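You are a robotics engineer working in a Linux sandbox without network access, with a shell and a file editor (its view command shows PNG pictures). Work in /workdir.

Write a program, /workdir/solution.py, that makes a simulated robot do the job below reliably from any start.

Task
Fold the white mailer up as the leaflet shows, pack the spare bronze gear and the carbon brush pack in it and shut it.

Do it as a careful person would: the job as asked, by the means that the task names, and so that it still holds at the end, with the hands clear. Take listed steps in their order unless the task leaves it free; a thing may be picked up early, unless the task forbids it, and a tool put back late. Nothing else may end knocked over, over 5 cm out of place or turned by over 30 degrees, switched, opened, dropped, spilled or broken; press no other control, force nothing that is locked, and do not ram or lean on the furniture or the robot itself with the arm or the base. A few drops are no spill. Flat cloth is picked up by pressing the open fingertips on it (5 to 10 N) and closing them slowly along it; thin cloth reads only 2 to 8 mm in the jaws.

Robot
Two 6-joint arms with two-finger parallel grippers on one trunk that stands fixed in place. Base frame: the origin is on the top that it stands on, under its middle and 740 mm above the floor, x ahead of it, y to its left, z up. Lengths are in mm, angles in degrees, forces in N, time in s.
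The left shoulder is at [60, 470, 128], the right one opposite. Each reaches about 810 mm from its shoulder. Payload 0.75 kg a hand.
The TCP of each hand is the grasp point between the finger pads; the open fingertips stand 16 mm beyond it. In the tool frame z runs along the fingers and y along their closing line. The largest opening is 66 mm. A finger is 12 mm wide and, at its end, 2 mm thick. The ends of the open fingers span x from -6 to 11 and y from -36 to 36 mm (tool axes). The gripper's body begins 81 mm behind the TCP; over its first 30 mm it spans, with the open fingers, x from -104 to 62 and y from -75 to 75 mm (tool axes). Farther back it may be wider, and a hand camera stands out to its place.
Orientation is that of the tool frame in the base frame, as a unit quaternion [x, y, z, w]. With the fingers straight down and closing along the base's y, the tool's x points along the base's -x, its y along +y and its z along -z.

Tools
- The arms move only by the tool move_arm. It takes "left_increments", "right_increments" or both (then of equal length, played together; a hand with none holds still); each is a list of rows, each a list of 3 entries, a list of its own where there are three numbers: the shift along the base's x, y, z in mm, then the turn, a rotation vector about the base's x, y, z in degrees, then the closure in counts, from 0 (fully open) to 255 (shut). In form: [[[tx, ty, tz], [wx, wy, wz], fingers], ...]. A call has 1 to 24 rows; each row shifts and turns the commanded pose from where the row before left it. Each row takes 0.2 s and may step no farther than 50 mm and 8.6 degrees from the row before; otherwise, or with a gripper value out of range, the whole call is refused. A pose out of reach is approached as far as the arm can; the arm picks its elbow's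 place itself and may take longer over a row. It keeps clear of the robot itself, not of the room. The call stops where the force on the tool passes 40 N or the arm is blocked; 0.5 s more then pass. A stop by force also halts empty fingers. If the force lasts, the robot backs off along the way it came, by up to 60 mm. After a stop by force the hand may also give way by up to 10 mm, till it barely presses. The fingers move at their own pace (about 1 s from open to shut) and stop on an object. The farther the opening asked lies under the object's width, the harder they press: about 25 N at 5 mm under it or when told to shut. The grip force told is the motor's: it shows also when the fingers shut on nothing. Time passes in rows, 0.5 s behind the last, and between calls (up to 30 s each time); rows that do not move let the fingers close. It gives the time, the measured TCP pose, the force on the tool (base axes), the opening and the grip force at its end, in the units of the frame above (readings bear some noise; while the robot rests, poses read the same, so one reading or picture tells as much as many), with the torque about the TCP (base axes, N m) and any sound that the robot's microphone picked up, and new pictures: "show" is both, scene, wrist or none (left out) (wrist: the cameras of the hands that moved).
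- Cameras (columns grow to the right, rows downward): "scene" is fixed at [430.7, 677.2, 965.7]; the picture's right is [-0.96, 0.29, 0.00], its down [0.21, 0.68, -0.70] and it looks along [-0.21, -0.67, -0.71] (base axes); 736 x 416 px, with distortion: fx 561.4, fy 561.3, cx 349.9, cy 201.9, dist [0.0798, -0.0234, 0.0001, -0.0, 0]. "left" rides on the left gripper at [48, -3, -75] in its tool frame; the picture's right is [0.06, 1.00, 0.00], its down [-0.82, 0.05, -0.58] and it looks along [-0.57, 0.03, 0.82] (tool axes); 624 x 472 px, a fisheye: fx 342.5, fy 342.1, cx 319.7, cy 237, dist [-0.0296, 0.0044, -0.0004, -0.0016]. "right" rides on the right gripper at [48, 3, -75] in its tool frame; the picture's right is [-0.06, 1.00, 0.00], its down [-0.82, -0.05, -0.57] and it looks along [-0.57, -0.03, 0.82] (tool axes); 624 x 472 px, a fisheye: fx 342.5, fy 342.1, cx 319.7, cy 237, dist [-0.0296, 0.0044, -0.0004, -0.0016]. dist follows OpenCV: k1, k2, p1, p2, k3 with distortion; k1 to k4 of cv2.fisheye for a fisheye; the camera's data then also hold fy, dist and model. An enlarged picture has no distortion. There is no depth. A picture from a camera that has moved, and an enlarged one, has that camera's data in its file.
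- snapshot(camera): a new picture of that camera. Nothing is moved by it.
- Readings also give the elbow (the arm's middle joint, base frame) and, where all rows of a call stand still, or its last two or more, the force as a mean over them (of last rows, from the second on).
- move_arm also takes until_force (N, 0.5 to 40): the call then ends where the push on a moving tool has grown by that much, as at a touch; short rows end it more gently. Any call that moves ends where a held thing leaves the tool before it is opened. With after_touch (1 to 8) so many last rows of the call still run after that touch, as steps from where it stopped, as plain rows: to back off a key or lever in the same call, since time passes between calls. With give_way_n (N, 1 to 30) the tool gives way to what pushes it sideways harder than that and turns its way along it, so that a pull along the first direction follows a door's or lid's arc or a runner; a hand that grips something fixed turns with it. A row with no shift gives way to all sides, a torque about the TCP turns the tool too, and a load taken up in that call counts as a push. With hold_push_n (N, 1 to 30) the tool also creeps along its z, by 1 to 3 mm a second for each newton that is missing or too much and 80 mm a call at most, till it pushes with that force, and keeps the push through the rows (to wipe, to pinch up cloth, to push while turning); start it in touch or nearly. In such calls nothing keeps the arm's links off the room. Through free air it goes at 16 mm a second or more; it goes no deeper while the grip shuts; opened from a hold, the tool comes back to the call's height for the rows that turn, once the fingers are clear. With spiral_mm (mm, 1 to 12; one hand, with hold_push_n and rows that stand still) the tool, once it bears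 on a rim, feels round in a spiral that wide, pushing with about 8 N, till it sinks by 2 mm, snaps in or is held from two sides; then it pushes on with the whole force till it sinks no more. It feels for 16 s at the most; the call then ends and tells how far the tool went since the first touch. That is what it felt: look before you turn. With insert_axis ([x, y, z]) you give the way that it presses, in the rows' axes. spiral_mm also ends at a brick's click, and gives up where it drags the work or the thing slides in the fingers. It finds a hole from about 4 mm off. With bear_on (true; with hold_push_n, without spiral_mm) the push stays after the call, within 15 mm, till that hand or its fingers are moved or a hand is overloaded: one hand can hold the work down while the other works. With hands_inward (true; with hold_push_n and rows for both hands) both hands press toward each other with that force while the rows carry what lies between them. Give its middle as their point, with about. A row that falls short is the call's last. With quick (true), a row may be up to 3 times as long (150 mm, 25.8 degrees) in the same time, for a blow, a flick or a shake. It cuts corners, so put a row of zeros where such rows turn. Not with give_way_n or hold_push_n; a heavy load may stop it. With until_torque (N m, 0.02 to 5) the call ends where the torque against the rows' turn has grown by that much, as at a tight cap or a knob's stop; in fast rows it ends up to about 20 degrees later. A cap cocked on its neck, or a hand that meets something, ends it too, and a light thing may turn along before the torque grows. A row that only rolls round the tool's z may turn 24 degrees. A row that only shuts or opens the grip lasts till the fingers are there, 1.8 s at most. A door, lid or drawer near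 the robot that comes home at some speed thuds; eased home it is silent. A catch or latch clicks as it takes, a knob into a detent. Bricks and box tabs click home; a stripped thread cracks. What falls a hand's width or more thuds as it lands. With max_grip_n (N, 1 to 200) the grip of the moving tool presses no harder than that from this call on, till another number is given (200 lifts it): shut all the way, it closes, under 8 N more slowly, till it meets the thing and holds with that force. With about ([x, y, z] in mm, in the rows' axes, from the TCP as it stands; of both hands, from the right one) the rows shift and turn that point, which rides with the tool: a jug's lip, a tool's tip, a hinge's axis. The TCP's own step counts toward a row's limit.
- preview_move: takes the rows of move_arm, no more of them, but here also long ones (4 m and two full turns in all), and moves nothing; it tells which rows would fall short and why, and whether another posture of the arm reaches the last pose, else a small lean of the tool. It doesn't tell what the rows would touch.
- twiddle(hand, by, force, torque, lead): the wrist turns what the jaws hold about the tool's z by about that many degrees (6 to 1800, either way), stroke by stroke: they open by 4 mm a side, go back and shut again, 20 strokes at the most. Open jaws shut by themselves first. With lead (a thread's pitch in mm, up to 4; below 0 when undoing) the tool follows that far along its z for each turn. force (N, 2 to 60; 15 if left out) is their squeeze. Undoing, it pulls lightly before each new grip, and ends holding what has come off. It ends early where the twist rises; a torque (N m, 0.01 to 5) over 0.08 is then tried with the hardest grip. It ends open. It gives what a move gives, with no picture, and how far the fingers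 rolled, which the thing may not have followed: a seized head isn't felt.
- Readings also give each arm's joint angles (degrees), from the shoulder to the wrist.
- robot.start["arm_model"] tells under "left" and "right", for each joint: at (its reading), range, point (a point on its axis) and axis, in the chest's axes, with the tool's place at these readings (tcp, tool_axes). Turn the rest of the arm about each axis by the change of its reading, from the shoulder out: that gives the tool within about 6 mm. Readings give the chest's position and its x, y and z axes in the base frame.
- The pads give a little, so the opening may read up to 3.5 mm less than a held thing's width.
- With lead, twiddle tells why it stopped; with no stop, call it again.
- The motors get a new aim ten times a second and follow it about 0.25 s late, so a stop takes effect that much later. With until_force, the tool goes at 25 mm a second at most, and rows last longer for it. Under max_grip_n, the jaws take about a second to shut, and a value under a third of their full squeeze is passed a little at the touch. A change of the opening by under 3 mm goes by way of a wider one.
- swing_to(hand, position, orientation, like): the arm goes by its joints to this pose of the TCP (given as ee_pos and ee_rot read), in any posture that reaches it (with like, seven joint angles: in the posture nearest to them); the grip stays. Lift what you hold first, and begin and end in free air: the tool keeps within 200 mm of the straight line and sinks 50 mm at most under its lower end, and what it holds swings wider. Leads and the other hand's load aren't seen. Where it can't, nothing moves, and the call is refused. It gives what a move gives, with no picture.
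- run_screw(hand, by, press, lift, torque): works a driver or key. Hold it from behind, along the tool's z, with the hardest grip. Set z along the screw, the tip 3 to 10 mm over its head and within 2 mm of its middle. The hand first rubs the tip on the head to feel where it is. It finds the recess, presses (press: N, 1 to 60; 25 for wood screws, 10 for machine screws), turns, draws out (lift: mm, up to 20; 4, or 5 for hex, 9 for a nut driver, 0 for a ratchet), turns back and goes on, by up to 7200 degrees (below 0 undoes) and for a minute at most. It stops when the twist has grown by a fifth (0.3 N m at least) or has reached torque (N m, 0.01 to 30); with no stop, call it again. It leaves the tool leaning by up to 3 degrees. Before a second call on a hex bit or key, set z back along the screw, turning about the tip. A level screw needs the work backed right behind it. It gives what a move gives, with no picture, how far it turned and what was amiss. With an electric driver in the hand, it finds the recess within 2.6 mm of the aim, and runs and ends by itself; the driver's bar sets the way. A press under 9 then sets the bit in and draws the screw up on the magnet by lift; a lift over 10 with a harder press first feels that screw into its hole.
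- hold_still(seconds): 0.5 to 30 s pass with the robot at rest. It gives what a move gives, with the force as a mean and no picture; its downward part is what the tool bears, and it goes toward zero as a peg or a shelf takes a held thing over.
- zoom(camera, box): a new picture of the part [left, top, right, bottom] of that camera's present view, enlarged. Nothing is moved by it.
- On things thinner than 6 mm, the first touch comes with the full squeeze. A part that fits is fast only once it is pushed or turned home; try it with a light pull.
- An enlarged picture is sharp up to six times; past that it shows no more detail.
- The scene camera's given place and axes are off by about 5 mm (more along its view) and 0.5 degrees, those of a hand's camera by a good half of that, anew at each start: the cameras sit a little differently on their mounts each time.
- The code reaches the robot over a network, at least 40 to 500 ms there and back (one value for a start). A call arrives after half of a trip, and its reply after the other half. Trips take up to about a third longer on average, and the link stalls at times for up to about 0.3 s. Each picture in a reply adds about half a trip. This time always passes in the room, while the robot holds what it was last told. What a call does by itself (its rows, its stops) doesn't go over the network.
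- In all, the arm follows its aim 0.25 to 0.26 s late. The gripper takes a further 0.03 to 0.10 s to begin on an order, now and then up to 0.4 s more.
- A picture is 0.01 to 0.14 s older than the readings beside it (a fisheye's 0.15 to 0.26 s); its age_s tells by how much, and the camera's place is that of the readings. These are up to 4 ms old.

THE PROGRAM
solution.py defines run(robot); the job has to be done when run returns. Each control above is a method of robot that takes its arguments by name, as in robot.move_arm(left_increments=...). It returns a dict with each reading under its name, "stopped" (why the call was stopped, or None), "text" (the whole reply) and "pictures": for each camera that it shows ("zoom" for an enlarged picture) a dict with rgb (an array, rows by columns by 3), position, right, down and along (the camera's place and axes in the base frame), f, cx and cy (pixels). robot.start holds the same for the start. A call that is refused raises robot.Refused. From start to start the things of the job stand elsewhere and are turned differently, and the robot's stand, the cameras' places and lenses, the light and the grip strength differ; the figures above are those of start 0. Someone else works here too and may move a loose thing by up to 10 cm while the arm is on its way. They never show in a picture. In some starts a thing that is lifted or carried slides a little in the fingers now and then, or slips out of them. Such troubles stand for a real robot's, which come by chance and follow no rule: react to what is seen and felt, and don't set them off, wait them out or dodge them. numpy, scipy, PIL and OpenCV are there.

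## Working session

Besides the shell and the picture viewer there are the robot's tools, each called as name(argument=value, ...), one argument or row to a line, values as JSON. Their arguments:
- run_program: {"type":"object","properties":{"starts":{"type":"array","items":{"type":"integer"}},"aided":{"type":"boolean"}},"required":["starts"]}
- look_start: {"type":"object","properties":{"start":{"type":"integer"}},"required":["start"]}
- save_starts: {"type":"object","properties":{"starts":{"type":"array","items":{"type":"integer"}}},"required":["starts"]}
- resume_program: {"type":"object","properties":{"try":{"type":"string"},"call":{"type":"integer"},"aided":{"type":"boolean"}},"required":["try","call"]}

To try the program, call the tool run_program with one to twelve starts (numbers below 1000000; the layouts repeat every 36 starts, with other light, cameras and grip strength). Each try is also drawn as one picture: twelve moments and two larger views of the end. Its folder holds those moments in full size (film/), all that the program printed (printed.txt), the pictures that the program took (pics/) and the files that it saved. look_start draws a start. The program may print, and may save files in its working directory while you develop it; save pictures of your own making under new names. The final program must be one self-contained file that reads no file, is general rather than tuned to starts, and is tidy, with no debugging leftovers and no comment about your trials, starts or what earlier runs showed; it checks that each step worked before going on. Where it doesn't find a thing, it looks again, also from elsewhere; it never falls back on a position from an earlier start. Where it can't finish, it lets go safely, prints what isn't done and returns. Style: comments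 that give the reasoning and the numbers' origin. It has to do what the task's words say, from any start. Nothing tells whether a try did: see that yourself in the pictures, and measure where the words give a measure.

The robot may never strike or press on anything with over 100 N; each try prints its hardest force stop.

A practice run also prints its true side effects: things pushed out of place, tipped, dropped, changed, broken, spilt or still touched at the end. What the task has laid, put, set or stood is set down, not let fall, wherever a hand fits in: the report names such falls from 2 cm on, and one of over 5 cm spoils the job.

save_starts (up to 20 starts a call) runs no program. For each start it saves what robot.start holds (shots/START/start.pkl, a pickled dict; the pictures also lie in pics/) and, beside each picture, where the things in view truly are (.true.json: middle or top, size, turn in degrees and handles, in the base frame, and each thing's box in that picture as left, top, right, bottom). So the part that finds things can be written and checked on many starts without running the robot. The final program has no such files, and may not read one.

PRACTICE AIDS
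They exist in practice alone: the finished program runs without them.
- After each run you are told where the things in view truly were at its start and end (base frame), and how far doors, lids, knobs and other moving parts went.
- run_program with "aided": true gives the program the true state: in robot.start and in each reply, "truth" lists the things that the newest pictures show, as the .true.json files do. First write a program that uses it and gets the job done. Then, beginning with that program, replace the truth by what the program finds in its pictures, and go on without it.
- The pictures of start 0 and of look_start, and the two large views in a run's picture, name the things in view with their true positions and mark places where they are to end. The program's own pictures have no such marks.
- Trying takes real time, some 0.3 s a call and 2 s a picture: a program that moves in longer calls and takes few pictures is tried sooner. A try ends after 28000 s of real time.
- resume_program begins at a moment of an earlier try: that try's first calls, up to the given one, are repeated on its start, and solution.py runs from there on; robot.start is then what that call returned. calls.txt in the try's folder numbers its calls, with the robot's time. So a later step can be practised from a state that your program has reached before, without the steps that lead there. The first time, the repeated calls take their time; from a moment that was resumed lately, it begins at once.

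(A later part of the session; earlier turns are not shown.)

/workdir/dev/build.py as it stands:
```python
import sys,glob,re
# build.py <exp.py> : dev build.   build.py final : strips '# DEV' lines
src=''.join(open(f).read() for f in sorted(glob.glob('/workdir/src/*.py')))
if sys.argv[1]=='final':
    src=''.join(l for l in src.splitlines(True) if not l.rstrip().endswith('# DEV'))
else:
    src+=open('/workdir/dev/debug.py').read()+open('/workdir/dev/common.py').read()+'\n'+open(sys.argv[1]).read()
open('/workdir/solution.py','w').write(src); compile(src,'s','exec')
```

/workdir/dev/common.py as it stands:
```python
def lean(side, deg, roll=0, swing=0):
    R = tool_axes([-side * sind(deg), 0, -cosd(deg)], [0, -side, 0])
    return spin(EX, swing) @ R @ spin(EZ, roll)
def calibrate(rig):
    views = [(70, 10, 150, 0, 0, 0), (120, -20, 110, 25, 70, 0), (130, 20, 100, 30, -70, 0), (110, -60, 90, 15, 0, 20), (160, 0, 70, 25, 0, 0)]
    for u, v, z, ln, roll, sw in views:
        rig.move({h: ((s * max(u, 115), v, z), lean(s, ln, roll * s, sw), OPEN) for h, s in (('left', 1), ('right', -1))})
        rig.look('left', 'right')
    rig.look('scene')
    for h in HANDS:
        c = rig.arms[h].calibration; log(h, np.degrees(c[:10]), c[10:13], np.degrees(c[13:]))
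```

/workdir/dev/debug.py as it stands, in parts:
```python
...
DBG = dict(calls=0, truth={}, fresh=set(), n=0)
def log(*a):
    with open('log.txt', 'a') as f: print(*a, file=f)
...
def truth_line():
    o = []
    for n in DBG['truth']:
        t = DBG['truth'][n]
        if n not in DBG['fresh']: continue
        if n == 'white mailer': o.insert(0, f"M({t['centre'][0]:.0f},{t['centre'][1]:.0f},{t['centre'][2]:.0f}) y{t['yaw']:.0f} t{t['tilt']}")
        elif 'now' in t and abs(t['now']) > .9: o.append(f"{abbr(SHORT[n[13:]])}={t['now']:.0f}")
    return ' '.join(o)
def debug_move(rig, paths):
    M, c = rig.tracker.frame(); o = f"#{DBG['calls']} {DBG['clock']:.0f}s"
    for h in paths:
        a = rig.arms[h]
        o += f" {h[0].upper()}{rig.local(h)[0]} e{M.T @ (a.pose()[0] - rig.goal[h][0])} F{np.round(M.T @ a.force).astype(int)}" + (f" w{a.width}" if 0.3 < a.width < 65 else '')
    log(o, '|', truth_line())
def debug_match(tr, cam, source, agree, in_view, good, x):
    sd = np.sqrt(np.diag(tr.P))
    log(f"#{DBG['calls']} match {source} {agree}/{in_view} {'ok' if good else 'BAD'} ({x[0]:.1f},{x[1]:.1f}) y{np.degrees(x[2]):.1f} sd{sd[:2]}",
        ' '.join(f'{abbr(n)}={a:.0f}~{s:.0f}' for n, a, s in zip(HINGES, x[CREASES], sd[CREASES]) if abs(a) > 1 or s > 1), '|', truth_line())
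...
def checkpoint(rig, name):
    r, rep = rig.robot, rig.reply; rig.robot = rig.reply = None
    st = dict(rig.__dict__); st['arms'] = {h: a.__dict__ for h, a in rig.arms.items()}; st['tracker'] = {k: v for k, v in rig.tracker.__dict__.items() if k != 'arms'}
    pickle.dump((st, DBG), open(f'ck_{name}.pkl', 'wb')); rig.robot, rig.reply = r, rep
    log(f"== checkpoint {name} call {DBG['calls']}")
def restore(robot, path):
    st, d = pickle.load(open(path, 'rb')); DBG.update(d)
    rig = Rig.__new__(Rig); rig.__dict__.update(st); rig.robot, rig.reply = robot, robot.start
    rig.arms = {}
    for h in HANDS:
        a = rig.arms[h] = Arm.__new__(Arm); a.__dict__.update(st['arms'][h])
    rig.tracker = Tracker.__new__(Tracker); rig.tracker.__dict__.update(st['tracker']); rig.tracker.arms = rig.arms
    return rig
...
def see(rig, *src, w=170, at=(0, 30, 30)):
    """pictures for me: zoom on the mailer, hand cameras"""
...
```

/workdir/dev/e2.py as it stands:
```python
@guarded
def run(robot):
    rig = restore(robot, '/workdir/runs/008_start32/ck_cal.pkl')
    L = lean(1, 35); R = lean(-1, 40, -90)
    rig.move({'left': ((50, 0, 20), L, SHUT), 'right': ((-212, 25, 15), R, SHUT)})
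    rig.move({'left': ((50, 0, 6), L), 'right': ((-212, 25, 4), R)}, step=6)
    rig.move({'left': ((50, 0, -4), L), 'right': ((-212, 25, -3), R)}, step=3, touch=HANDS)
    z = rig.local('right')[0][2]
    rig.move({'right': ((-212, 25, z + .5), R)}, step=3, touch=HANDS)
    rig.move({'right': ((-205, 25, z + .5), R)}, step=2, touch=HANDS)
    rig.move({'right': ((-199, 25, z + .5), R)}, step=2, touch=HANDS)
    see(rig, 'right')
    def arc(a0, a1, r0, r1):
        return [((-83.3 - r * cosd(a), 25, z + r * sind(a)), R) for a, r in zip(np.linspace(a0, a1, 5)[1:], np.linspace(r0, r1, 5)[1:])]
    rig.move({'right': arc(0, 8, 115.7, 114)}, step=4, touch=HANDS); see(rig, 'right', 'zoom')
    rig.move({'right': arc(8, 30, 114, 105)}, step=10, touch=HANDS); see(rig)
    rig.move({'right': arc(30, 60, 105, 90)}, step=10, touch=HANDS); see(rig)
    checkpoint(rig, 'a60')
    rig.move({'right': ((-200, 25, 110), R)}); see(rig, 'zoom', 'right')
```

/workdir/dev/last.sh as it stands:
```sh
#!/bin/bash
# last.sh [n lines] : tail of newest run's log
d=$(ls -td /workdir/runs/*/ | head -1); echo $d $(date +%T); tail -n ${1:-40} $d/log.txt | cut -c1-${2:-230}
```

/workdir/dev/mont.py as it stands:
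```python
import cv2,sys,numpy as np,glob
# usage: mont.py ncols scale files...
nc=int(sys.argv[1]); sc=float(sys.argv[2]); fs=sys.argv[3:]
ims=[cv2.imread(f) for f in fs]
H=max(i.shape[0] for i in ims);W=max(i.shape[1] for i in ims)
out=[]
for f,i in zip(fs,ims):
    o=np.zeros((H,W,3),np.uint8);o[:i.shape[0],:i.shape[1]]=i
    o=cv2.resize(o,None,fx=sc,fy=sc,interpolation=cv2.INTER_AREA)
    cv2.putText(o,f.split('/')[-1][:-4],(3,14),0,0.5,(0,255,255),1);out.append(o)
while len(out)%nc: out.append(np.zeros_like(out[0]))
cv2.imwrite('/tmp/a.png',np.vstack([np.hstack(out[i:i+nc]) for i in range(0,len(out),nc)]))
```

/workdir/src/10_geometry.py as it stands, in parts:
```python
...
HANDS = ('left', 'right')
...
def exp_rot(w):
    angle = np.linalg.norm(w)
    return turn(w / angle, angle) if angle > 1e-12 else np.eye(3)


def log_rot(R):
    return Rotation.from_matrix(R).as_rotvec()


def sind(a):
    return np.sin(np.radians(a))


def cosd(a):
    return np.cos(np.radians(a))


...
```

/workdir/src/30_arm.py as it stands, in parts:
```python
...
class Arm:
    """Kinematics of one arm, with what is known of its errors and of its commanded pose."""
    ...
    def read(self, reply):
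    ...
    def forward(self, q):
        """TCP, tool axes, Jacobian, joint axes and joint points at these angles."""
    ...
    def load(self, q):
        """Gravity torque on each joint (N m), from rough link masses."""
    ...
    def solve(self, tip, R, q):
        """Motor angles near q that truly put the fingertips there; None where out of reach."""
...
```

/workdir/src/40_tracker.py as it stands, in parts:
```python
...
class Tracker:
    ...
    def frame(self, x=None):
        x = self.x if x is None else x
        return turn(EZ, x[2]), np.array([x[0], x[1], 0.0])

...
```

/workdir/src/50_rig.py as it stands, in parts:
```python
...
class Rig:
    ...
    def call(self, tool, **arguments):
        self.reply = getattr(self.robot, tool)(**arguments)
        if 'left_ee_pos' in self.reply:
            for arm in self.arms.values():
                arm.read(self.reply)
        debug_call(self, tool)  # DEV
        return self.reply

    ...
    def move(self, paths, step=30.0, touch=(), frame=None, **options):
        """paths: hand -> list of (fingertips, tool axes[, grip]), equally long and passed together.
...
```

View /workdir/shots/32/pics/000_scene.png

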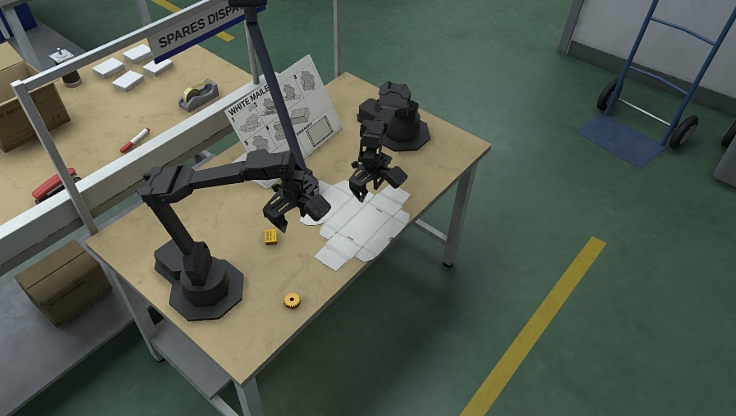

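```bash
cd /workdir; ls shots/32 shots/32/pics runs; cat dev/kin.py dev/cam.py; ls pics | head
```

```text
runs:
003_start25
004_start9
005_start25
006_start32
007_start13
007_start32
008_start32
009_start32

shots/32:
pics
start.pkl

shots/32/pics:
000_left.json
000_left.png
000_left.true.json
000_right.json
000_right.png
000_right.true.json
000_scene.json
000_scene.png
000_scene.true.json
import numpy as np
from scipy.spatial.transform import Rotation as Rot
J6=[0,1,3,4,5,6]
def rodr(a,t):
    K=np.array([[0,-a[2],a[1]],[a[2],0,-a[0]],[-a[1],a[0],0]]); return np.eye(3)+np.sin(t)*K+(1-np.cos(t))*K@K
class Kin:
    def __init__(s,start,h):
        m=start['arm_model'][h]; C=np.array(start['chest axes']).T; c=np.array(start['chest position'])
        C=np.eye(3); c=np.array([0,0,128.])
        s.at=np.radians(np.array(m['at'])[J6]); s.pt=np.array(m['point'])[J6]@C.T+c
        s.ax=np.array(m['axis'])[J6]@C.T; s.ax/=np.linalg.norm(s.ax,axis=1)[:,None]
        s.p=C@m['tcp']+c; s.R=Rot.from_matrix(C@np.array(m['tool_axes']).T).as_matrix()
    def fk(s,q,full=False):
        R=np.eye(3);t=np.zeros(3);ax=[];pt=[]
        for i in range(6):
            ax.append(R@s.ax[i]);pt.append(R@s.pt[i]+t)
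            Ri=rodr(s.ax[i],q[i]-s.at[i]); t=R@(s.pt[i]-Ri@s.pt[i])+t; R=R@Ri
        p=R@s.p+t; R=R@s.R
        if not full: return p,R
        ax=np.array(ax);pt=np.array(pt)
        return p,R,np.vstack([np.cross(ax,p-pt).T,ax.T]),ax,pt
    def ik(s,p,R,q):
        q=np.array(q,float)
        for _ in range(30):
            p1,R1,J,_,_=s.fk(q,True)
            e=np.r_[p-p1,Rot.from_matrix(R@R1.T).as_rotvec()]
            d=np.linalg.solve(J,e); q+=d*min(1,.3/(abs(d).max()+1e-12))
            if abs(d).max()<1e-6: break
        return q
import numpy as np, cv2, json
def load(p):
    c=json.load(open(p+'.json'))
    c={k:(np.array(v,float) if isinstance(v,list) else v) for k,v in c.items()}
    c['rgb']=cv2.imread(p+'.png')[:,:,::-1].copy(); return c
def project(c,P):
    d=np.asarray(P,float)-c['position']; x=d@c['right'];y=d@c['down'];z=d@c['along']
    m=c.get('model')
    if m=='fisheye':
        r=np.hypot(x,y)+1e-9; t=np.arctan2(r,z);k=c['dist'];t2=t*t
        s=t*(1+t2*(k[0]+t2*(k[1]+t2*(k[2]+t2*k[3]))))/r; x=x*s;y=y*s
    else:
        x=x/z;y=y/z
        if m=='radial':
            k=c['dist'];r2=x*x+y*y;s=1+r2*(k[0]+r2*(k[1]+r2*k[4]))
            x,y=x*s+2*k[2]*x*y+k[3]*(r2+2*x*x),y*s+k[2]*(r2+2*y*y)+2*k[3]*x*y
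    return np.stack([x*c['f']+c['cx'],y*c.get('fy',c['f'])+c['cy']],-1)
```

```bash
cd /workdir; cat > dev/off.py <<'E'
# offline helpers: exec the library, load a checkpoint
import glob,os,pickle,sys
os.chdir('/tmp')
exec(''.join(open(f).read() for f in sorted(glob.glob('/workdir/src/*.py')))+open('/workdir/dev/debug.py').read()+open('/workdir/dev/common.py').read())
class FR:
    def __init__(s,n=32): s.start=pickle.load(open(f'/workdir/shots/{n}/start.pkl','rb'))
E
cat > /tmp/t.py <<'E'
exec(open('/workdir/dev/off.py').read())
rig=restore(FR(),'/workdir/runs/008_start32/ck_cal.pkl')
M,o=rig.tracker.frame()
a=rig.arms['right']
print(np.degrees(a.aim))
for ln in (0,20,40,55):
  for roll in (-90,0,90,180):
    R=M@lean(-1,ln,roll); tip=o+M@[-212,25,15]
    t0,R0=rig.goal['right']; q=a.aim; w=log_rot(R@R0.T)
    for t in np.linspace(0,1,20)[1:]:
        q1=a.solve(t0+t*(tip-t0),exp_rot(t*w)@R0,q)
        if q1 is None: break
        q=q1
    print(ln,roll,round(t,2),np.degrees(q))
E
python3 /tmp/t.py
```

```text
[ 51.4   1.5 120.4  23.7  42.9 -58.6]
0 -90 1.0 [  59.2    7.6  120.8   -1.7   52.3 -123.9]
0 0 1.0 [ 59.    8.2 120.   -1.7  52.6 -34. ]
0 90 1.0 [ 58.4   8.1 120.1  -1.6  52.5  55.3]
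0 180 0.74 [  52.3   10.   114.3   11.8   59.9 -172.4]
20 -90 1.0 [  50.4    0.4  133.9   23.6   34.1 -152.4]
20 0 1.0 [ 50.4   0.8 133.1  23.3  34.5 -62.2]
20 90 1.0 [ 49.6   1.  133.2  23.8  34.5  26.7]
20 180 0.63 [  49.6    1.4  127.5   25.2   40.6 -167.3]
40 -90 0.79 [  44.5   -1.8  140.6   61.7   28.9 -168.4]
40 0 1.0 [  39.4    0.8  143.9   74.2   33.5 -119.7]
40 90 1.0 [ 38.6   1.3 143.8  74.4  33.9 -30.6]
40 180 0.53 [  51.2   -3.9  137.1   40.2   23.4 -160.7]
55 -90 0.63 [  44.4   -2.7  143.6   81.7   27.2 -172.6]
55 0 1.0 [  31.     7.8  149.1   98.5   48.7 -152.2]
55 90 1.0 [ 30.3   8.6 148.8  98.2  49.  -62.7]
55 180 0.47 [  54.5   -5.8  142.1   56.7   12.  -163.8]
```

```bash
cd /workdir; sed -i 's/lean(-1, 40, -90)/lean(-1, 40, 90)/' dev/e2.py; python3 dev/build.py dev/e2.py
```

```text
(no output)
```

resume_program(
  try="008_start32",
  call=16,
  aided=true,
)

```text
start 32: the program ran to its end; ended at 40 s after 18 calls; force stops 0; side effects: spares box is still touched; picture: runs/010_start32/film.png
truly, at the start (base frame, mm): white mailer middle [247.0, 25.0, 2.0], turned 93.0 degrees; spare bronze gear middle [277.0, -340.0, 8.0], turned -72.0 degrees; white mailer inside top [243.0, 25.0, 3.0], turned 93.0 degrees; carbon brush pack middle [60.0, -215.0, 9.0], turned 138.0 degrees; white mailer front wall middle [325.0, 29.0, 2.0], turned to 0.0 degrees (shut 90.0, open 0.0); white mailer left front ear middle [329.0, -72.0, 2.0], turned to -0.0 degrees (shut 90.0, open 0.0); white mailer left outer wall middle [253.0, -87.0, 2.0], turned to -0.0 degrees (shut 90.0, open 0.0); white mailer left wall top middle [254.0, -119.0, 2.0], turned to -0.0 degrees (shut 90.0, open 0.0); white mailer back wall middle [169.0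, 22.0, 2.0], turned to -0.0 degrees (shut 90.0, open 0.0); white mailer left back ear middle [176.0, -79.0, 2.0], turned to 0.0 degrees (shut 90.0, open 0.0); white mailer left inner wall middle [256.0, -151.0, 2.0], turned to -0.0 degrees (shut 90.0, open 0.0); white mailer right front ear middle [319.0, 130.0, 2.0], turned to -0.0 degrees (shut 90.0, open 0.0); white mailer right outer wall middle [242.0, 138.0, 2.0], turned to -0.0 degrees (shut 90.0, open 0.0); white mailer right back ear middle [166.0, 123.0, 2.0], turned to 0.0 degrees (shut 90.0, open 0.0); white mailer right wall top middle [240.0, 170.0, 2.0], turned to -0.0 degrees (shut 90.0, open 0.0); white mailer lid middle [93.0, 18.0, 2.0], turned to -0.0 degrees (shut 90.0, open 0.0)
truly, at the end (base frame, mm): white mailer middle [250.0, 20.0, 2.0], turned 93.0 degrees; spare bronze gear middle [277.0, -340.0, 8.0], turned -72.0 degrees; white mailer inside top [246.0, 20.0, 3.0], turned 93.0 degrees; carbon brush pack middle [60.0, -215.0, 9.0], turned 138.0 degrees; white mailer right outer wall middle [245.0, 132.0, 2.0], turned to 0.0 degrees (shut 90.0, open 0.0); white mailer right front ear middle [322.0, 125.0, 2.0], turned to 0.0 degrees (shut 90.0, open 0.0); white mailer right wall top middle [243.0, 165.0, 2.0], turned to -0.0 degrees (shut 90.0, open 0.0); white mailer right back ear middle [169.0, 118.0, 2.0], turned to 0.0 degrees (shut 90.0, open 0.0); white mailer front wall middle [328.0, 24.0, 2.0], turned to 0.1 degrees (shut 90.0, open 0.0); white mailer back wall middle [172.0, 16.0, 2.0], turned to 0.1 degrees (shut 90.0, open 0.0); white mailer right inner wall middle [242.0, 196.0, 2.0], turned to -0.0 degrees (shut 90.0, open 0.0); white mailer left inner wall middle [258.0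, -155.0, 11.0], turned to 19.3 degrees (shut 90.0, open 0.0); white mailer left wall top middle [257.0, -125.0, 2.0], turned to -0.7 degrees (shut 90.0, open 0.0); white mailer left outer wall middle [255.0, -92.0, 2.0], turned to 0.1 degrees (shut 90.0, open 0.0); white mailer right lid wing middle [91.0, 106.0, 2.0], turned to 0.0 degrees (shut 90.0, open 0.0); white mailer lid middle [96.0, 13.0, 2.0], turned to -0.1 degrees (shut 90.0, open 0.0)
truly, parts that move: white mailer front wall turns from 90 (shut) to 0 (open) degrees: 0 at the start, 0 to 0.1 on the way, 0.1 at the end; white mailer left front ear turns from 90 (shut) to 0 (open) degrees: -0 at the start, -0 to -0 on the way, -0 at the end; white mailer left outer wall turns from 90 (shut) to 0 (open) degrees: -0 at the start, -0 to 0.4 on the way, 0.1 at the end; white mailer left wall top turns from 90 (shut) to 0 (open) degrees: -0 at the start, -0.7 to 4.4 on the way, -0.7 at the end; white mailer back wall turns from 90 (shut) to 0 (open) degrees: -0 at the start, -0 to 0.1 on the way, 0.1 at the end; white mailer left back ear turns from 90 (shut) to 0 (open) degrees: 0 at the start, 0 to 0 on the way, -0 at the end; white mailer left inner wall turns from 90 (shut) to 0 (open) degrees: -0 at the start, -0 to 19.3 on the way, 19.3 at the end; white mailer right front ear turns from 90 (shut) to 0 (open) degrees: -0 at the start, -0 to -0 on the way, 0 at the end
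```

```bash
cd /workdir; dev/last.sh 40; ls $(ls -td runs/*/ | head -1)pics | grep png | tail -12
```

```text
/workdir/runs/010_start32/ 08:38:29
#17 24s L[50.2  0.4 19. ] e[ 0.2  0.4 -1. ] F[7 4 3] R[-213.5   25.    12.3] e[-1.5  0.  -2.7] F[1 0 4] | M(247,25,2) y93 t0
#18 26s L[50.2 -1.2  7.7] e[ 0.2 -1.2  1.7] F[3 0 9] R[-212.4   26.9    2.9] e[-0.4  1.9 -1.1] F[ 0 -2  5] | M(248,25,2) y93 t0
#19 27s L[45.3 -2.3  7.7] e[-4.7 -2.3 11.7] F[11  3 22] R[-212.    24.9   -0.5] e[-0.  -0.1  2.5] F[-6  5 13] | M(249,20,2) y93 t0
#20 28s R[-213.2   24.9    0.7] e[-1.2 -0.1  0.6] F[ 0 -1 -8] | M(249,20,2) y93 t0
#21 30s R[-211.2   17.1   -0.2] e[-6.2 -7.9 -0.2] F[-18   7   9] | M(249,20,2) y93 t0
#22 31s R[-210.8   14.    -0.1] e[-11.8 -11.   -0.1] F[-28   9  17] | M(250,20,2) y93 t0
#23 see right | M(250,20,2) y93 t0
#24 33s R[-209.5   15.1   10.8] e[-13.3  -9.9  -4.6] F[-17   1  -7] | M(250,21,2) y93 t0 t-=4 i-=6
#25 see right | M(250,21,2) y93 t0 t-=4 i-=6
#27 see zoom | M(250,21,2) y93 t0 t-=4 i-=6
#28 36s R[-174.2   24.9   53.4] e[ 0.  -0.1  1.4] F[ 0 -1 -7] | M(250,20,2) y93 t0 i-=19
#29 see zoom | M(250,20,2) y93 t0 i-=19
#30 38s R[-127.7   24.9   76.6] e[ 0.6 -0.1 -0.9] F[-7  5  1] | M(250,20,2) y93 t0 i-=19
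#31 see zoom | M(250,20,2) y93 t0 i-=19
== checkpoint a60 call 31
#32 40s R[-200.4   25.7  110.6] e[-0.4  0.7  0.6] F[ 7 -7 -3] | M(250,20,2) y93 t0 i-=19
#33 see zoom | M(250,20,2) y93 t0 i-=19
#34 see right | M(250,20,2) y93 t0 i-=19
021_scene.png
029_right.png
032_right.png
033_scene.png
034_zoom.png
036_zoom.png
038_zoom.png
041_zoom.png
042_right.png
```

```bash
cd /workdir; d=runs/010_start32; ls $d/pics | tr '\n' ' '; python3 dev/mont.py 3 0.7 $d/pics/029_right.png $d/pics/032_right.png $d/pics/042_right.png $d/pics/034_zoom.png $d/pics/036_zoom.png $d/pics/041_zoom.png; cat $d/printed.txt | head; ls $d $d/film
```

```text
021_scene.json 021_scene.png 029_right.json 029_right.png 032_right.json 032_right.png 033_scene.json 033_scene.png 034_zoom.json 034_zoom.png 036_zoom.json 036_zoom.png 038_zoom.json 038_zoom.png 041_zoom.json 041_zoom.png 042_right.json 042_right.png runs/010_start32:
calls.txt
ck_a60.pkl
film
film.png
log.txt
pics
printed.txt
solution.py

runs/010_start32/film:
00_20s.png
01_21s.png
02_21s.png
03_27s.png
04_27s.png
05_33s.png
06_33s.png
07_33s.png
08_33s.png
09_40s.png
10_40s.png
11_40s.png
```

View /tmp/a.png

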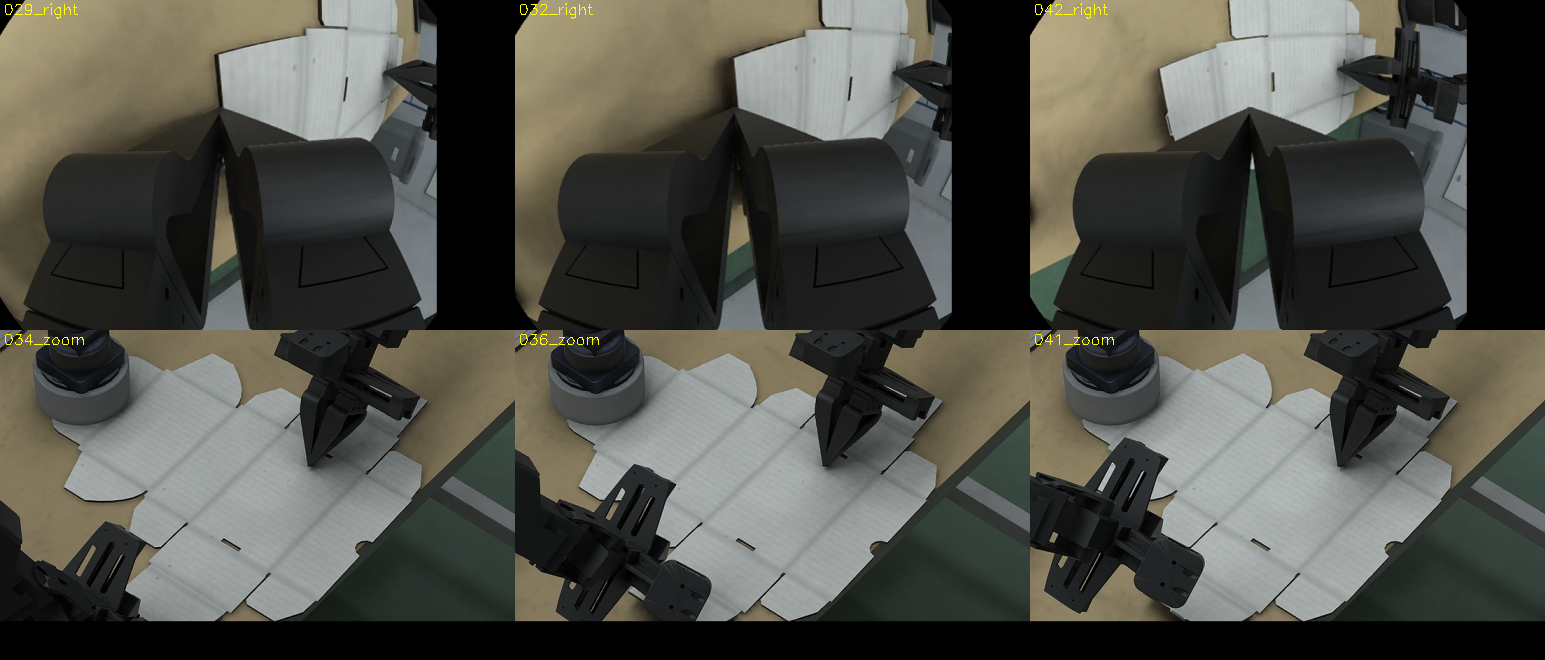

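```bash
cd /workdir
python3 - <<'E'
import pickle
L=pickle.load(open('runs/007_start13/log.pkl','rb'))
print(type(L),len(L)); 
e=L[5]; print(type(e), e.keys() if hasattr(e,'keys') else [type(x) for x in e])
for k,v in (e.items() if hasattr(e,'keys') else enumerate(e)): print(k,str(v)[:200])
E
```

```text
<class 'tuple'> 2Traceback (most recent call last):
  File "<stdin>", line 4, in <module>
IndexError: tuple index out of range
```

```bash
cd /workdir; python3 - <<'E'
import pickle
S,L=pickle.load(open('runs/007_start13/log.pkl','rb'))
print(type(S),type(L),len(L)); 
e=L[5]; print(type(e))
for k,v in (e.items() if hasattr(e,'keys') else enumerate(e)): print(k,str(v)[:260].replace('\n',' '))
E
```

```text
<class 'dict'> <class 'list'> 226
<class 'dict'>
stopped None
clock 16.8
left_ee_pos [329.6, 83.6, 114.9]
left_ee_rot [0.942, 0.222, -0.231, 0.103]
left_force [-9.9, 7.7, -1.7]
left_mean force [-9.59, 8.82, -1.31]
left_moment [-0.13, -0.2, 0.1]
left_width 66.0
left_gripper_force 0.0
left_joint angles [43.3, 26.7, 0.0, 78.8, 29.2, 81.0, -116.6]
left_elbow [197.1, 341.1, 369.0]
right_ee_pos [363.4, -399.2, 244.0]
right_ee_rot [0.002, 1.0, -0.002, -0.002]
right_force [5.4, 1.1, 0.8]
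right_mean force [5.81, 1.69, 1.62]
right_moment [0.07, 0.13, 0.06]
right_width 66.0
right_gripper_force 0.0
right_joint angles [13.2, -8.8, 0.0, 96.9, -0.1, 92.2, 13.3]
right_elbow [72.0, -466.9, 434.0]
left joints allow a turn about the tool's z of [50.0, -290.0]
chest position [0.1, 0.0, 128.0]
chest axes [[1.0, 0.0, 0.0], [0.0, 1.0, 0.0], [0.0, 0.0, 1.0]]
truth [{'name': 'white mailer', 'centre': [237.0, 1.0, 2.0], 'size': [166.0, 98.0, 3.0], 'yaw': 68.0, 'tilt': 0, 'foot_top_z': [0.0, 3.0]}, {'name': 'spare bronze gear', 'centre': [192.0, -319.0, 8.0], 'size': [48.0, 48.0, 16.0], 'yaw': 16.0, 'tilt': 0, 'foot_top_z'
hand left
cmd (array([332.41542537,  83.59293355, 115.96586069]), array([[ 0.80784214,  0.46207687, -0.36589076],        [ 0.36704145, -0.88012203, -0.30110759],        [-0.46116337,  0.10895033, -0.88060103]]))
n 5
pic {'position': array([395.6, 125.1, 157.5]), 'right': array([ 0.5135, -0.8559,  0.0625]), 'down': array([-0.4006, -0.1747,  0.8995]), 'along': array([-0.7588, -0.4868, -0.4326]), 'f': 342.5, 'cx': 319.7, 'cy': 237.0, 'fy': 342.1, 'dist': array([-0.0296,  0.0044,
```

```bash
cd /workdir; cat > /tmp/t.py <<'E'
exec(open('/workdir/dev/off.py').read())
np.set_printoptions(precision=2)
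for st in (13,32):
  S,L=pickle.load(open(f'/workdir/runs/007_start{st}/log.pkl','rb'))
  for h in HANDS:
    a=Arm(S,h); D=[];T=[];G=[]
    for e in L:
        if e['hand']!=h or (st==32 and h=='right' and e['n']>=115): continue
        a.read(e); q=a.q.copy(); p,R=e['cmd']; qc=q.copy()
        for i in range(8):
            p0,R0,J=a.forward(qc)[:3]; qc+=np.linalg.solve(J,np.r_[p-p0,log_rot(R@R0.T)])
        J=a.forward(q)[2]
        D.append(np.degrees(qc-q)); T.append(J[:3].T@np.array(e[h+'_force'])*1e-3+J[3:].T@np.array(e[h+'_moment'])); G.append(a.load(q))
    D,T,G=map(np.array,(D,T,G))
    out=[]
    for j in range(6):
        A=np.c_[D[:,j],G[:,j],np.ones(len(D))]
        c=np.linalg.lstsq(A,T[:,j],rcond=None)[0]
        out.append((c[0],c[1],c[2],np.std(A@c-T[:,j]),np.std(T[:,j])))
    print(st,h,len(D)); print(np.array(out).T)
E
python3 /tmp/t.py
```

```text
13 left 113
[[-0.29 -0.4  -2.05  0.03 -0.33 -0.  ]
 [ 0.    0.21 -1.31  0.15 -3.49 -0.34]
 [ 0.12 -0.85  4.02 -0.01  0.21 -0.  ]
 [ 0.74  0.91  2.63  0.31  1.75  0.05]
 [ 0.75  0.96  2.87  0.31  1.83  0.05]]
13 right 113
[[-0.11 -0.54 -3.92 -0.05  0.71  0.03]
 [ 0.    0.17 -9.76  0.21 -2.63  0.14]
 [-0.08 -0.57 35.22 -0.02  1.05  0.01]
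 [ 0.5   0.82  1.97  0.2   1.47  0.05]
 [ 0.5   0.9   2.64  0.21  1.53  0.06]]
32 left 113
[[-0.52 -0.4  -2.07  0.05  0.24  0.01]
 [ 0.    0.1  -3.26  0.24 -2.08 -0.11]
 [ 0.36  0.03 12.85  0.05  0.99 -0.01]
 [ 0.55  0.9   2.22  0.25  1.43  0.06]
 [ 0.58  0.96  2.72  0.25  1.49  0.06]]
32 right 2
[[ 32.24   2.67  -1.31 -33.31   2.21  -0.69]
 [  0.     0.45   1.35   3.05  -0.53  -0.  ]
 [ -5.73   0.09   0.39 -12.88   5.39  -0.21]
 [  0.     0.     0.     0.     0.     0.  ]
 [  0.08   0.12   0.13   0.06   0.08   0.01]]
```

```bash
cd /workdir; cat > /tmp/t.py <<'E'
exec(open('/workdir/dev/off.py').read())
np.set_printoptions(precision=2)
S,L=pickle.load(open(f'/workdir/runs/007_start13/log.pkl','rb'))
h='left';a=Arm(S,h)
n=0
for e in L:
    if e['hand']!=h: continue
    n+=1
    if n>22 and n<50:
        a.read(e); q=a.q.copy(); p,R=e['cmd']; qc=q.copy()
        for i in range(8):
            p0,R0,J=a.forward(qc)[:3]; qc+=np.linalg.solve(J,np.r_[p-p0,log_rot(R@R0.T)])
        J=a.forward(q)[2]
        print(n,np.degrees(qc-q),J[:3].T@np.array(e[h+'_force'])*1e-3+J[3:].T@np.array(e[h+'_moment']))
E
python3 /tmp/t.py
```

```text
23 [-0.16 -0.85 -0.27 -0.37  0.41  0.19] [-0.35 -0.01 -4.1   0.03 -2.92  0.01]
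24 [-0.17 -0.79 -0.36 -0.34  0.54  0.03] [-0.16  0.06 -4.1   0.1  -2.89  0.  ]
25 [ 0.14 -0.81  0.76 -0.88 -1.42 -0.66] [ 0.32  1.57  4.16 -0.4   3.2   0.04]
26 [ 0.09 -0.84  0.95 -0.84 -1.46 -0.36] [ 1.03  1.38  4.18 -0.16  3.29  0.06]
27 [-0.4  -0.28 -0.4   0.02  0.31 -0.2 ] [-1.19  0.99 -2.35  0.33 -1.8  -0.08]
28 [-0.4  -0.25 -0.48 -0.05  0.35 -0.21] [-1.19  1.   -2.03  0.18 -1.62 -0.12]
29 [ 0.    0.75 -1.48 -0.71  0.61 -0.07] [ 1.76 -0.07  2.5  -0.31  1.55  0.04]
30 [ 0.03  0.64 -1.33 -0.67  0.49  0.05] [ 1.44  0.01  2.67 -0.51  1.56  0.04]
31 [ 0.3  -0.37 -0.16 -1.36 -0.94 -0.13] [ 1.2   1.29  4.13  0.01  2.85 -0.  ]
32 [ 0.29 -0.45  0.02 -1.26 -1.01 -0.16] [ 0.86  1.3   4.29 -0.19  3.01 -0.01]
33 [ 0.25 -1.79  0.67 -0.37 -1.56  0.11] [-0.97 -0.07 -4.21  0.09 -3.28 -0.04]
34 [ 0.23 -1.74  0.43 -0.54 -1.33  0.19] [-0.66  0.16 -3.88  0.22 -3.07 -0.02]
35 [ 0.43 -0.73 -0.57 -1.35  0.38  1.22] [-0.34  0.15 -3.7   0.13 -2.47  0.05]
36 [ 0.39 -0.74 -0.59 -1.13  0.3   1.12] [-0.28 -0.02 -3.54  0.16 -2.3   0.04]
37 [-0.47  0.03 -0.07  0.73  0.22 -0.6 ] [-0.94  0.35 -3.05  0.38 -2.   -0.07]
38 [-0.48  0.04 -0.14  0.56  0.21 -0.64] [-0.6   0.55 -2.35  0.31 -1.54 -0.09]
39 [-0.47  0.77 -1.18  0.44  0.51 -0.45] [ 0.52  0.98  3.37 -0.07  1.78  0.03]
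40 [-0.45  0.62 -0.94  0.64  0.38 -0.52] [ 0.14  1.04  3.77 -0.24  1.93  0.04]
41 [ 0.01 -0.55  0.04 -1.21 -0.51  0.78] [ 0.44  0.39 -3.11  0.28 -1.93  0.07]
42 [ 0.03 -0.55  0.02 -1.21 -0.47  0.8 ] [ 0.18  0.52 -2.85  0.26 -1.81  0.12]
43 [ 0.26  0.39 -0.75 -0.53 -0.26  0.84] [ 0.3   1.05  3.18 -0.39  1.56 -0.05]
44 [ 0.26  0.31 -0.57 -0.85 -0.54  0.9 ] [ 0.5   0.38  3.01 -0.25  1.65 -0.05]
45 [-0.02  0.13  0.44  0.75 -1.08 -0.58] [ 0.11 -1.48 -0.79  0.18  0.02 -0.07]
46 [-0.02  0.06  0.46  0.66 -1.15 -0.52] [ 0.22 -1.1  -0.61  0.15 -0.03 -0.04]
47 [ 0.36  0.05 -0.22 -1.72 -0.88  1.31] [-0.24  0.94  3.56  0.01  2.05  0.03]
48 [ 0.37 -0.08  0.02 -1.33 -1.05  1.2 ] [-0.15  0.94  3.62  0.04  2.01  0.04]
49 [ 0.25 -0.02 -0.33 -0.26  0.07  0.34] [-0.92  0.08 -1.86  0.27 -1.48 -0.01]
```

```bash
cd /workdir; python3 - <<'E'
import re
s=open('dev/debug.py').read()
s=s.replace("""    log(o, '|', truth_line())
def debug_match""","""    log(o, '|', truth_line())
    with open('rec.pkl', 'ab') as f:
        pickle.dump({h: (a.q, a.command, a.force, a.side, DBG['calls']) for h, a in rig.arms.items() if h in paths}, f)
def debug_match""")
open('dev/debug.py','w').write(s)
E
cat > dev/e3.py <<'E'
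@guarded
def run(robot):
    rig = restore(robot, '/workdir/runs/010_start32/ck_a60.pkl')
    rig.tracker.x[:2] += (3, -5)
    R = lean(-1, 30, 90)
    def go(u, z, step=15): rig.move({'right': ((u, 25, z), R)}, step=step)
    go(-215, 70, 30); go(-215, 10); go(-208, 5, 5); go(-185, 12, 6); see(rig)
    go(-215, 20); see(rig)
    for a in (60, 90, 120, 150):
        go(-205, 25)
        rig.move({'right': [((-148 - 40 * cosd(b), 25, 2 + 40 * sind(b)), R) for b in np.arange(30, a + 1, 15)]}, step=10); see(rig)
        rig.move({'right': [((-148 - 60 * cosd(a - 40), 25, 2 + 60 * sind(a - 40)), R), ((-230, 25, 70), R)]}); see(rig)
    rig.call('hold_still', seconds=10); see(rig)
    checkpoint(rig, 'b')
E
python3 dev/build.py dev/e3.py
```

```text
(no output)
```

resume_program(
  try="010_start32",
  call=31,
  aided=true,
)

```text
start 32: the program ran to its end; ended at 82 s after 29 calls; force stops 1, the hardest at 40 N; side effects: spares box is still touched; picture: runs/011_start32/film.png
truly, at the start (base frame, mm): white mailer middle [247.0, 25.0, 2.0], turned 93.0 degrees; spare bronze gear middle [277.0, -340.0, 8.0], turned -72.0 degrees; white mailer inside top [243.0, 25.0, 3.0], turned 93.0 degrees; carbon brush pack middle [60.0, -215.0, 9.0], turned 138.0 degrees; white mailer front wall middle [325.0, 29.0, 2.0], turned to 0.0 degrees (shut 90.0, open 0.0); white mailer left front ear middle [329.0, -72.0, 2.0], turned to -0.0 degrees (shut 90.0, open 0.0); white mailer left outer wall middle [253.0, -87.0, 2.0], turned to -0.0 degrees (shut 90.0, open 0.0); white mailer left wall top middle [254.0, -119.0, 2.0], turned to -0.0 degrees (shut 90.0, open 0.0); white mailer back wall middle [169.0, 22.0, 2.0], turned to -0.0 degrees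 (shut 90.0, open 0.0); white mailer left back ear middle [176.0, -79.0, 2.0], turned to 0.0 degrees (shut 90.0, open 0.0); white mailer left inner wall middle [256.0, -151.0, 2.0], turned to -0.0 degrees (shut 90.0, open 0.0); white mailer right front ear middle [319.0, 130.0, 2.0], turned to -0.0 degrees (shut 90.0, open 0.0); white mailer right outer wall middle [242.0, 138.0, 2.0], turned to -0.0 degrees (shut 90.0, open 0.0); white mailer right back ear middle [166.0, 123.0, 2.0], turned to 0.0 degrees (shut 90.0, open 0.0); white mailer right wall top middle [240.0, 170.0, 2.0], turned to -0.0 degrees (shut 90.0, open 0.0); white mailer lid middle [93.0, 18.0, 2.0], turned to -0.0 degrees (shut 90.0, open 0.0)
truly, at the end (base frame, mm): white mailer middle [256.0, 37.0, 2.0], turned 95.0 degrees; spare bronze gear middle [277.0, -340.0, 8.0], turned -72.0 degrees; white mailer inside top [252.0, 37.0, 3.0], turned 95.0 degrees; carbon brush pack middle [60.0, -215.0, 9.0], turned 138.0 degrees; white mailer right outer wall middle [246.0, 149.0, 2.0], turned to 0.0 degrees (shut 90.0, open 0.0); white mailer front wall middle [333.0, 44.0, 2.0], turned to 0.2 degrees (shut 90.0, open 0.0); white mailer back wall middle [178.0, 31.0, 2.0], turned to -0.0 degrees (shut 90.0, open 0.0); white mailer right front ear middle [324.0, 145.0, 2.0], turned to 0.0 degrees (shut 90.0, open 0.0); white mailer right back ear middle [171.0, 132.0, 2.0], turned to 0.1 degrees (shut 90.0, open 0.0); white mailer right wall top middle [244.0, 182.0, 2.0], turned to 0.0 degrees (shut 90.0, open 0.0); white mailer left inner wall middle [271.0, -136.0, 12.0], turned to 20.9 degrees (shut 90.0, open 0.0); white mailer right inner wall middle [241.0, 213.0, 2.0], turned to -0.0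 degrees (shut 90.0, open 0.0); white mailer left wall top middle [268.0, -107.0, 2.0], turned to 1.2 degrees (shut 90.0, open 0.0); white mailer left outer wall middle [266.0, -75.0, 2.0], turned to 0.0 degrees (shut 90.0, open 0.0); white mailer lid middle [102.0, 24.0, 2.0], turned to -0.0 degrees (shut 90.0, open 0.0); white mailer right lid wing middle [94.0, 117.0, 2.0], turned to 0.0 degrees (shut 90.0, open 0.0)
truly, parts that move: white mailer front wall turns from 90 (shut) to 0 (open) degrees: 0 at the start, 0 to 0.2 on the way, 0.2 at the end; white mailer left front ear turns from 90 (shut) to 0 (open) degrees: -0 at the start, -0 to -0 on the way, 0 at the end; white mailer left outer wall turns from 90 (shut) to 0 (open) degrees: -0 at the start, -0 to 0.8 on the way, 0 at the end; white mailer left wall top turns from 90 (shut) to 0 (open) degrees: -0 at the start, -1.4 to 4.4 on the way, 1.2 at the end; white mailer back wall turns from 90 (shut) to 0 (open) degrees: -0 at the start, -0 to 0.1 on the way, -0 at the end; white mailer left back ear turns from 90 (shut) to 0 (open) degrees: 0 at the start, 0 to 0.2 on the way, 0.2 at the end; white mailer left inner wall turns from 90 (shut) to 0 (open) degrees: -0 at the start, -0 to 28.1 on the way, 20.9 at the end; white mailer right front ear turns from 90 (shut) to 0 (open) degrees: -0 at the start, -0 to -0 on the way, 0 at the end
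```

```bash
cd /workdir; dev/last.sh 50 | grep -v "^#.. ..s R.*|.*xx" | cut -c1-150;  d=$(ls -td runs/*/ | head -1); python3 dev/mont.py 4 0.5 $d/pics/*zoom.png
```

```text
/workdir/runs/011_start32/ 08:43:10
#32 40s R[-216.6   26.3   71. ] e[-1.6  1.3  1. ] F[ 7 -8 -3] | M(250,20,2) y93 t0 i-=19
#33 41s R[-214.9   24.     8.7] e[ 0.1 -1.  -1.3] F[ 0 -2  5] | M(250,20,2) y93 t0 i-=19
#34 42s R[-207.2   25.1    4.4] e[ 0.8  0.1 -0.6] F[-7  4  3] | M(250,20,2) y93 t0 i-=19
#35 44s R[-202.8   21.9    3.5] e[-17.8  -3.1  -8.5] F[-31  13   6] | M(251,20,2) y93 t0 t-=-1 i-=17
#36 see zoom | M(251,20,2) y93 t0 t-=-1 i-=17
#37 46s R[-203.3   26.5   26.2] e[11.7  1.5  6.2] F[ 7 -6 -5] | M(251,20,2) y93 t0 t-=1 i-=21
#38 see zoom | M(251,20,2) y93 t0 t-=1 i-=21
#39 47s R[-202.4   23.5   26.5] e[ 2.6 -1.5  1.5] F[-6  5  0] | M(251,20,2) y93 t0 t-=1 i-=21
#40 49s R[-165.    26.5   38.7] e[3.  1.5 2.1] F[ 1 -1 -8] | M(251,20,2) y93 t0 t-=1 i-=21
#41 see zoom | M(251,20,2) y93 t0 t-=1 i-=21
#42 50s R[-229.1   26.    70.8] e[0.9 1.  0.8] F[ 2  0 -8] | M(251,20,2) y93 t0 t-=1 i-=21
#43 see zoom | M(251,20,2) y93 t0 t-=1 i-=21
#44 52s R[-204.8   25.8   23.1] e[ 0.2  0.8 -1.9] F[-2  1  3] | M(251,20,2) y93 t0 t-=1 i-=21
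   ! stopped in row 7 (left hand): the force on the tool passed its limit at 40 N (the readings are from after the stop); the commanded pose is now th
#45 54s R[-188.    14.6   34. ] e[0. 0. 0.] F[0 0 3] | M(256,29,2) y95 t0 t-=2 i-=28
#46 see zoom | M(256,30,2) y95 t0 t-=1 i-=20
#47 56s R[-237.2   24.    66.9] e[-7.2 -1.  -3.1] F[ 6 -7 -4] | M(255,30,2) y95 t0 t-=1 i-=20
#48 see zoom | M(255,30,2) y95 t0 t-=1 i-=20
#49 58s R[-209.1   25.3   19.9] e[-4.1  0.3 -5.1] F[-3  2  4] | M(255,29,2) y95 t0 t-=1 i-=20
#50 61s R[-127.9   23.6   37. ] e[ 0.1 -1.4  0.4] F[-7  5  2] | M(256,37,2) y95 t0 t-=1 i-=21
#51 see zoom | M(256,37,2) y95 t0 t-=1 i-=21
#52 63s R[-230.4   24.5   71.1] e[-0.4 -0.5  1.1] F[ 5 -7 -3] | M(256,37,2) y95 t0 t-=1 i-=21
#53 see zoom | M(256,37,2) y95 t0 t-=1 i-=21
#54 65s R[-206.9   25.3   22.9] e[-1.9  0.3 -2.1] F[-3  3  5] | M(256,37,2) y95 t0 t-=1 i-=21
#55 69s R[-111.3   25.2   23. ] e[2.1 0.2 1. ] F[-7  4  3] | M(256,37,2) y95 t0 t-=1 i-=21
#56 see zoom | M(256,37,2) y95 t0 t-=1 i-=21
#57 72s R[-230.6   25.    72.4] e[-0.6  0.   2.4] F[ 7 -7 -3] | M(256,37,2) y95 t0 t-=1 i-=21
#58 see zoom | M(256,37,2) y95 t0 t-=1 i-=21
#60 see zoom | M(256,37,2) y95 t0 t-=1 i-=21
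== checkpoint b call 60
```

View /tmp/a.png

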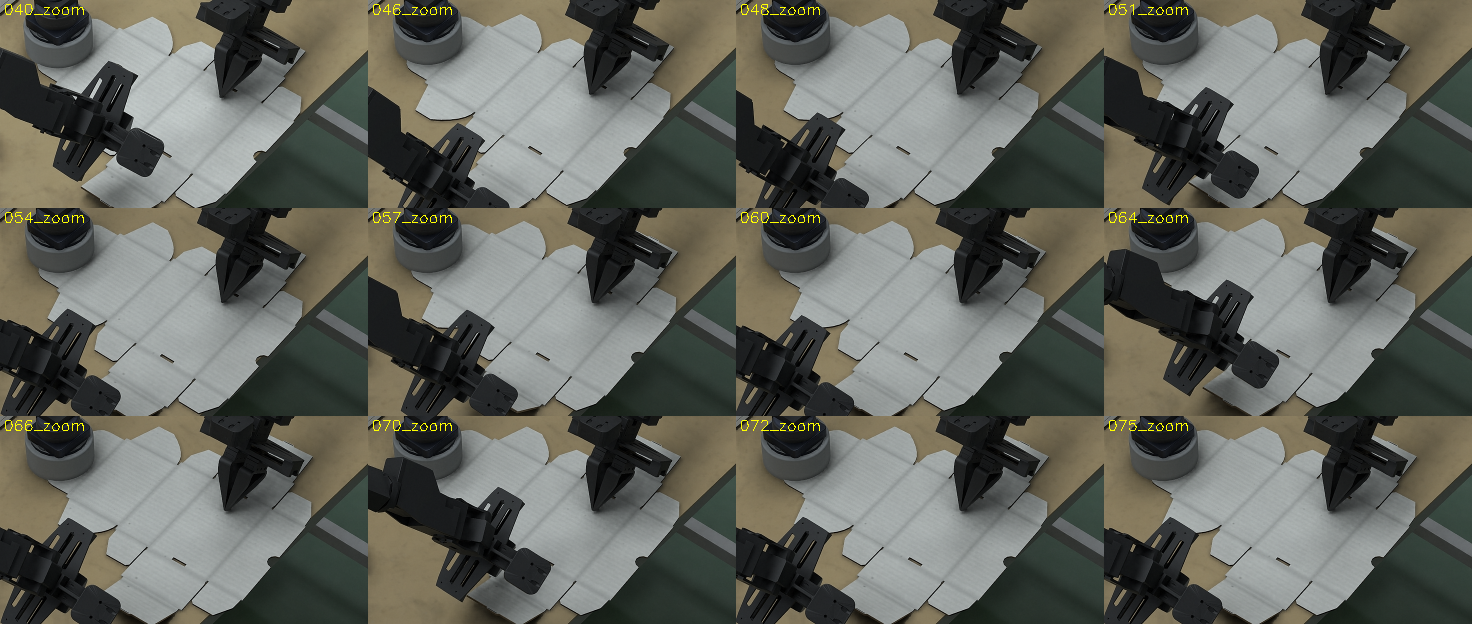

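```bash
cd /workdir
python3 - <<'E'
import cv2,numpy as np,glob
fs=sorted(glob.glob('runs/008_start32/pics/*left.png'))[1:3]+sorted(glob.glob('runs/008_start32/pics/*right.png'))[1:2]
print(fs)
im=cv2.imread(fs[0]); 
a=cv2.resize(im,(624,472))
crops=[]
for f in fs[:2]:
    i=cv2.imread(f)
    crops.append(np.hstack([cv2.resize(i[135:215,x:x+100],None,fx=3,fy=2.95,interpolation=cv2.INTER_CUBIC) for x in (150,400)]))
cv2.imwrite('/tmp/a.png',np.hstack([a,np.vstack(crops)]))
E
```

```text
['runs/008_start32/pics/002_left.png', 'runs/008_start32/pics/006_left.png', 'runs/008_start32/pics/003_right.png']
```

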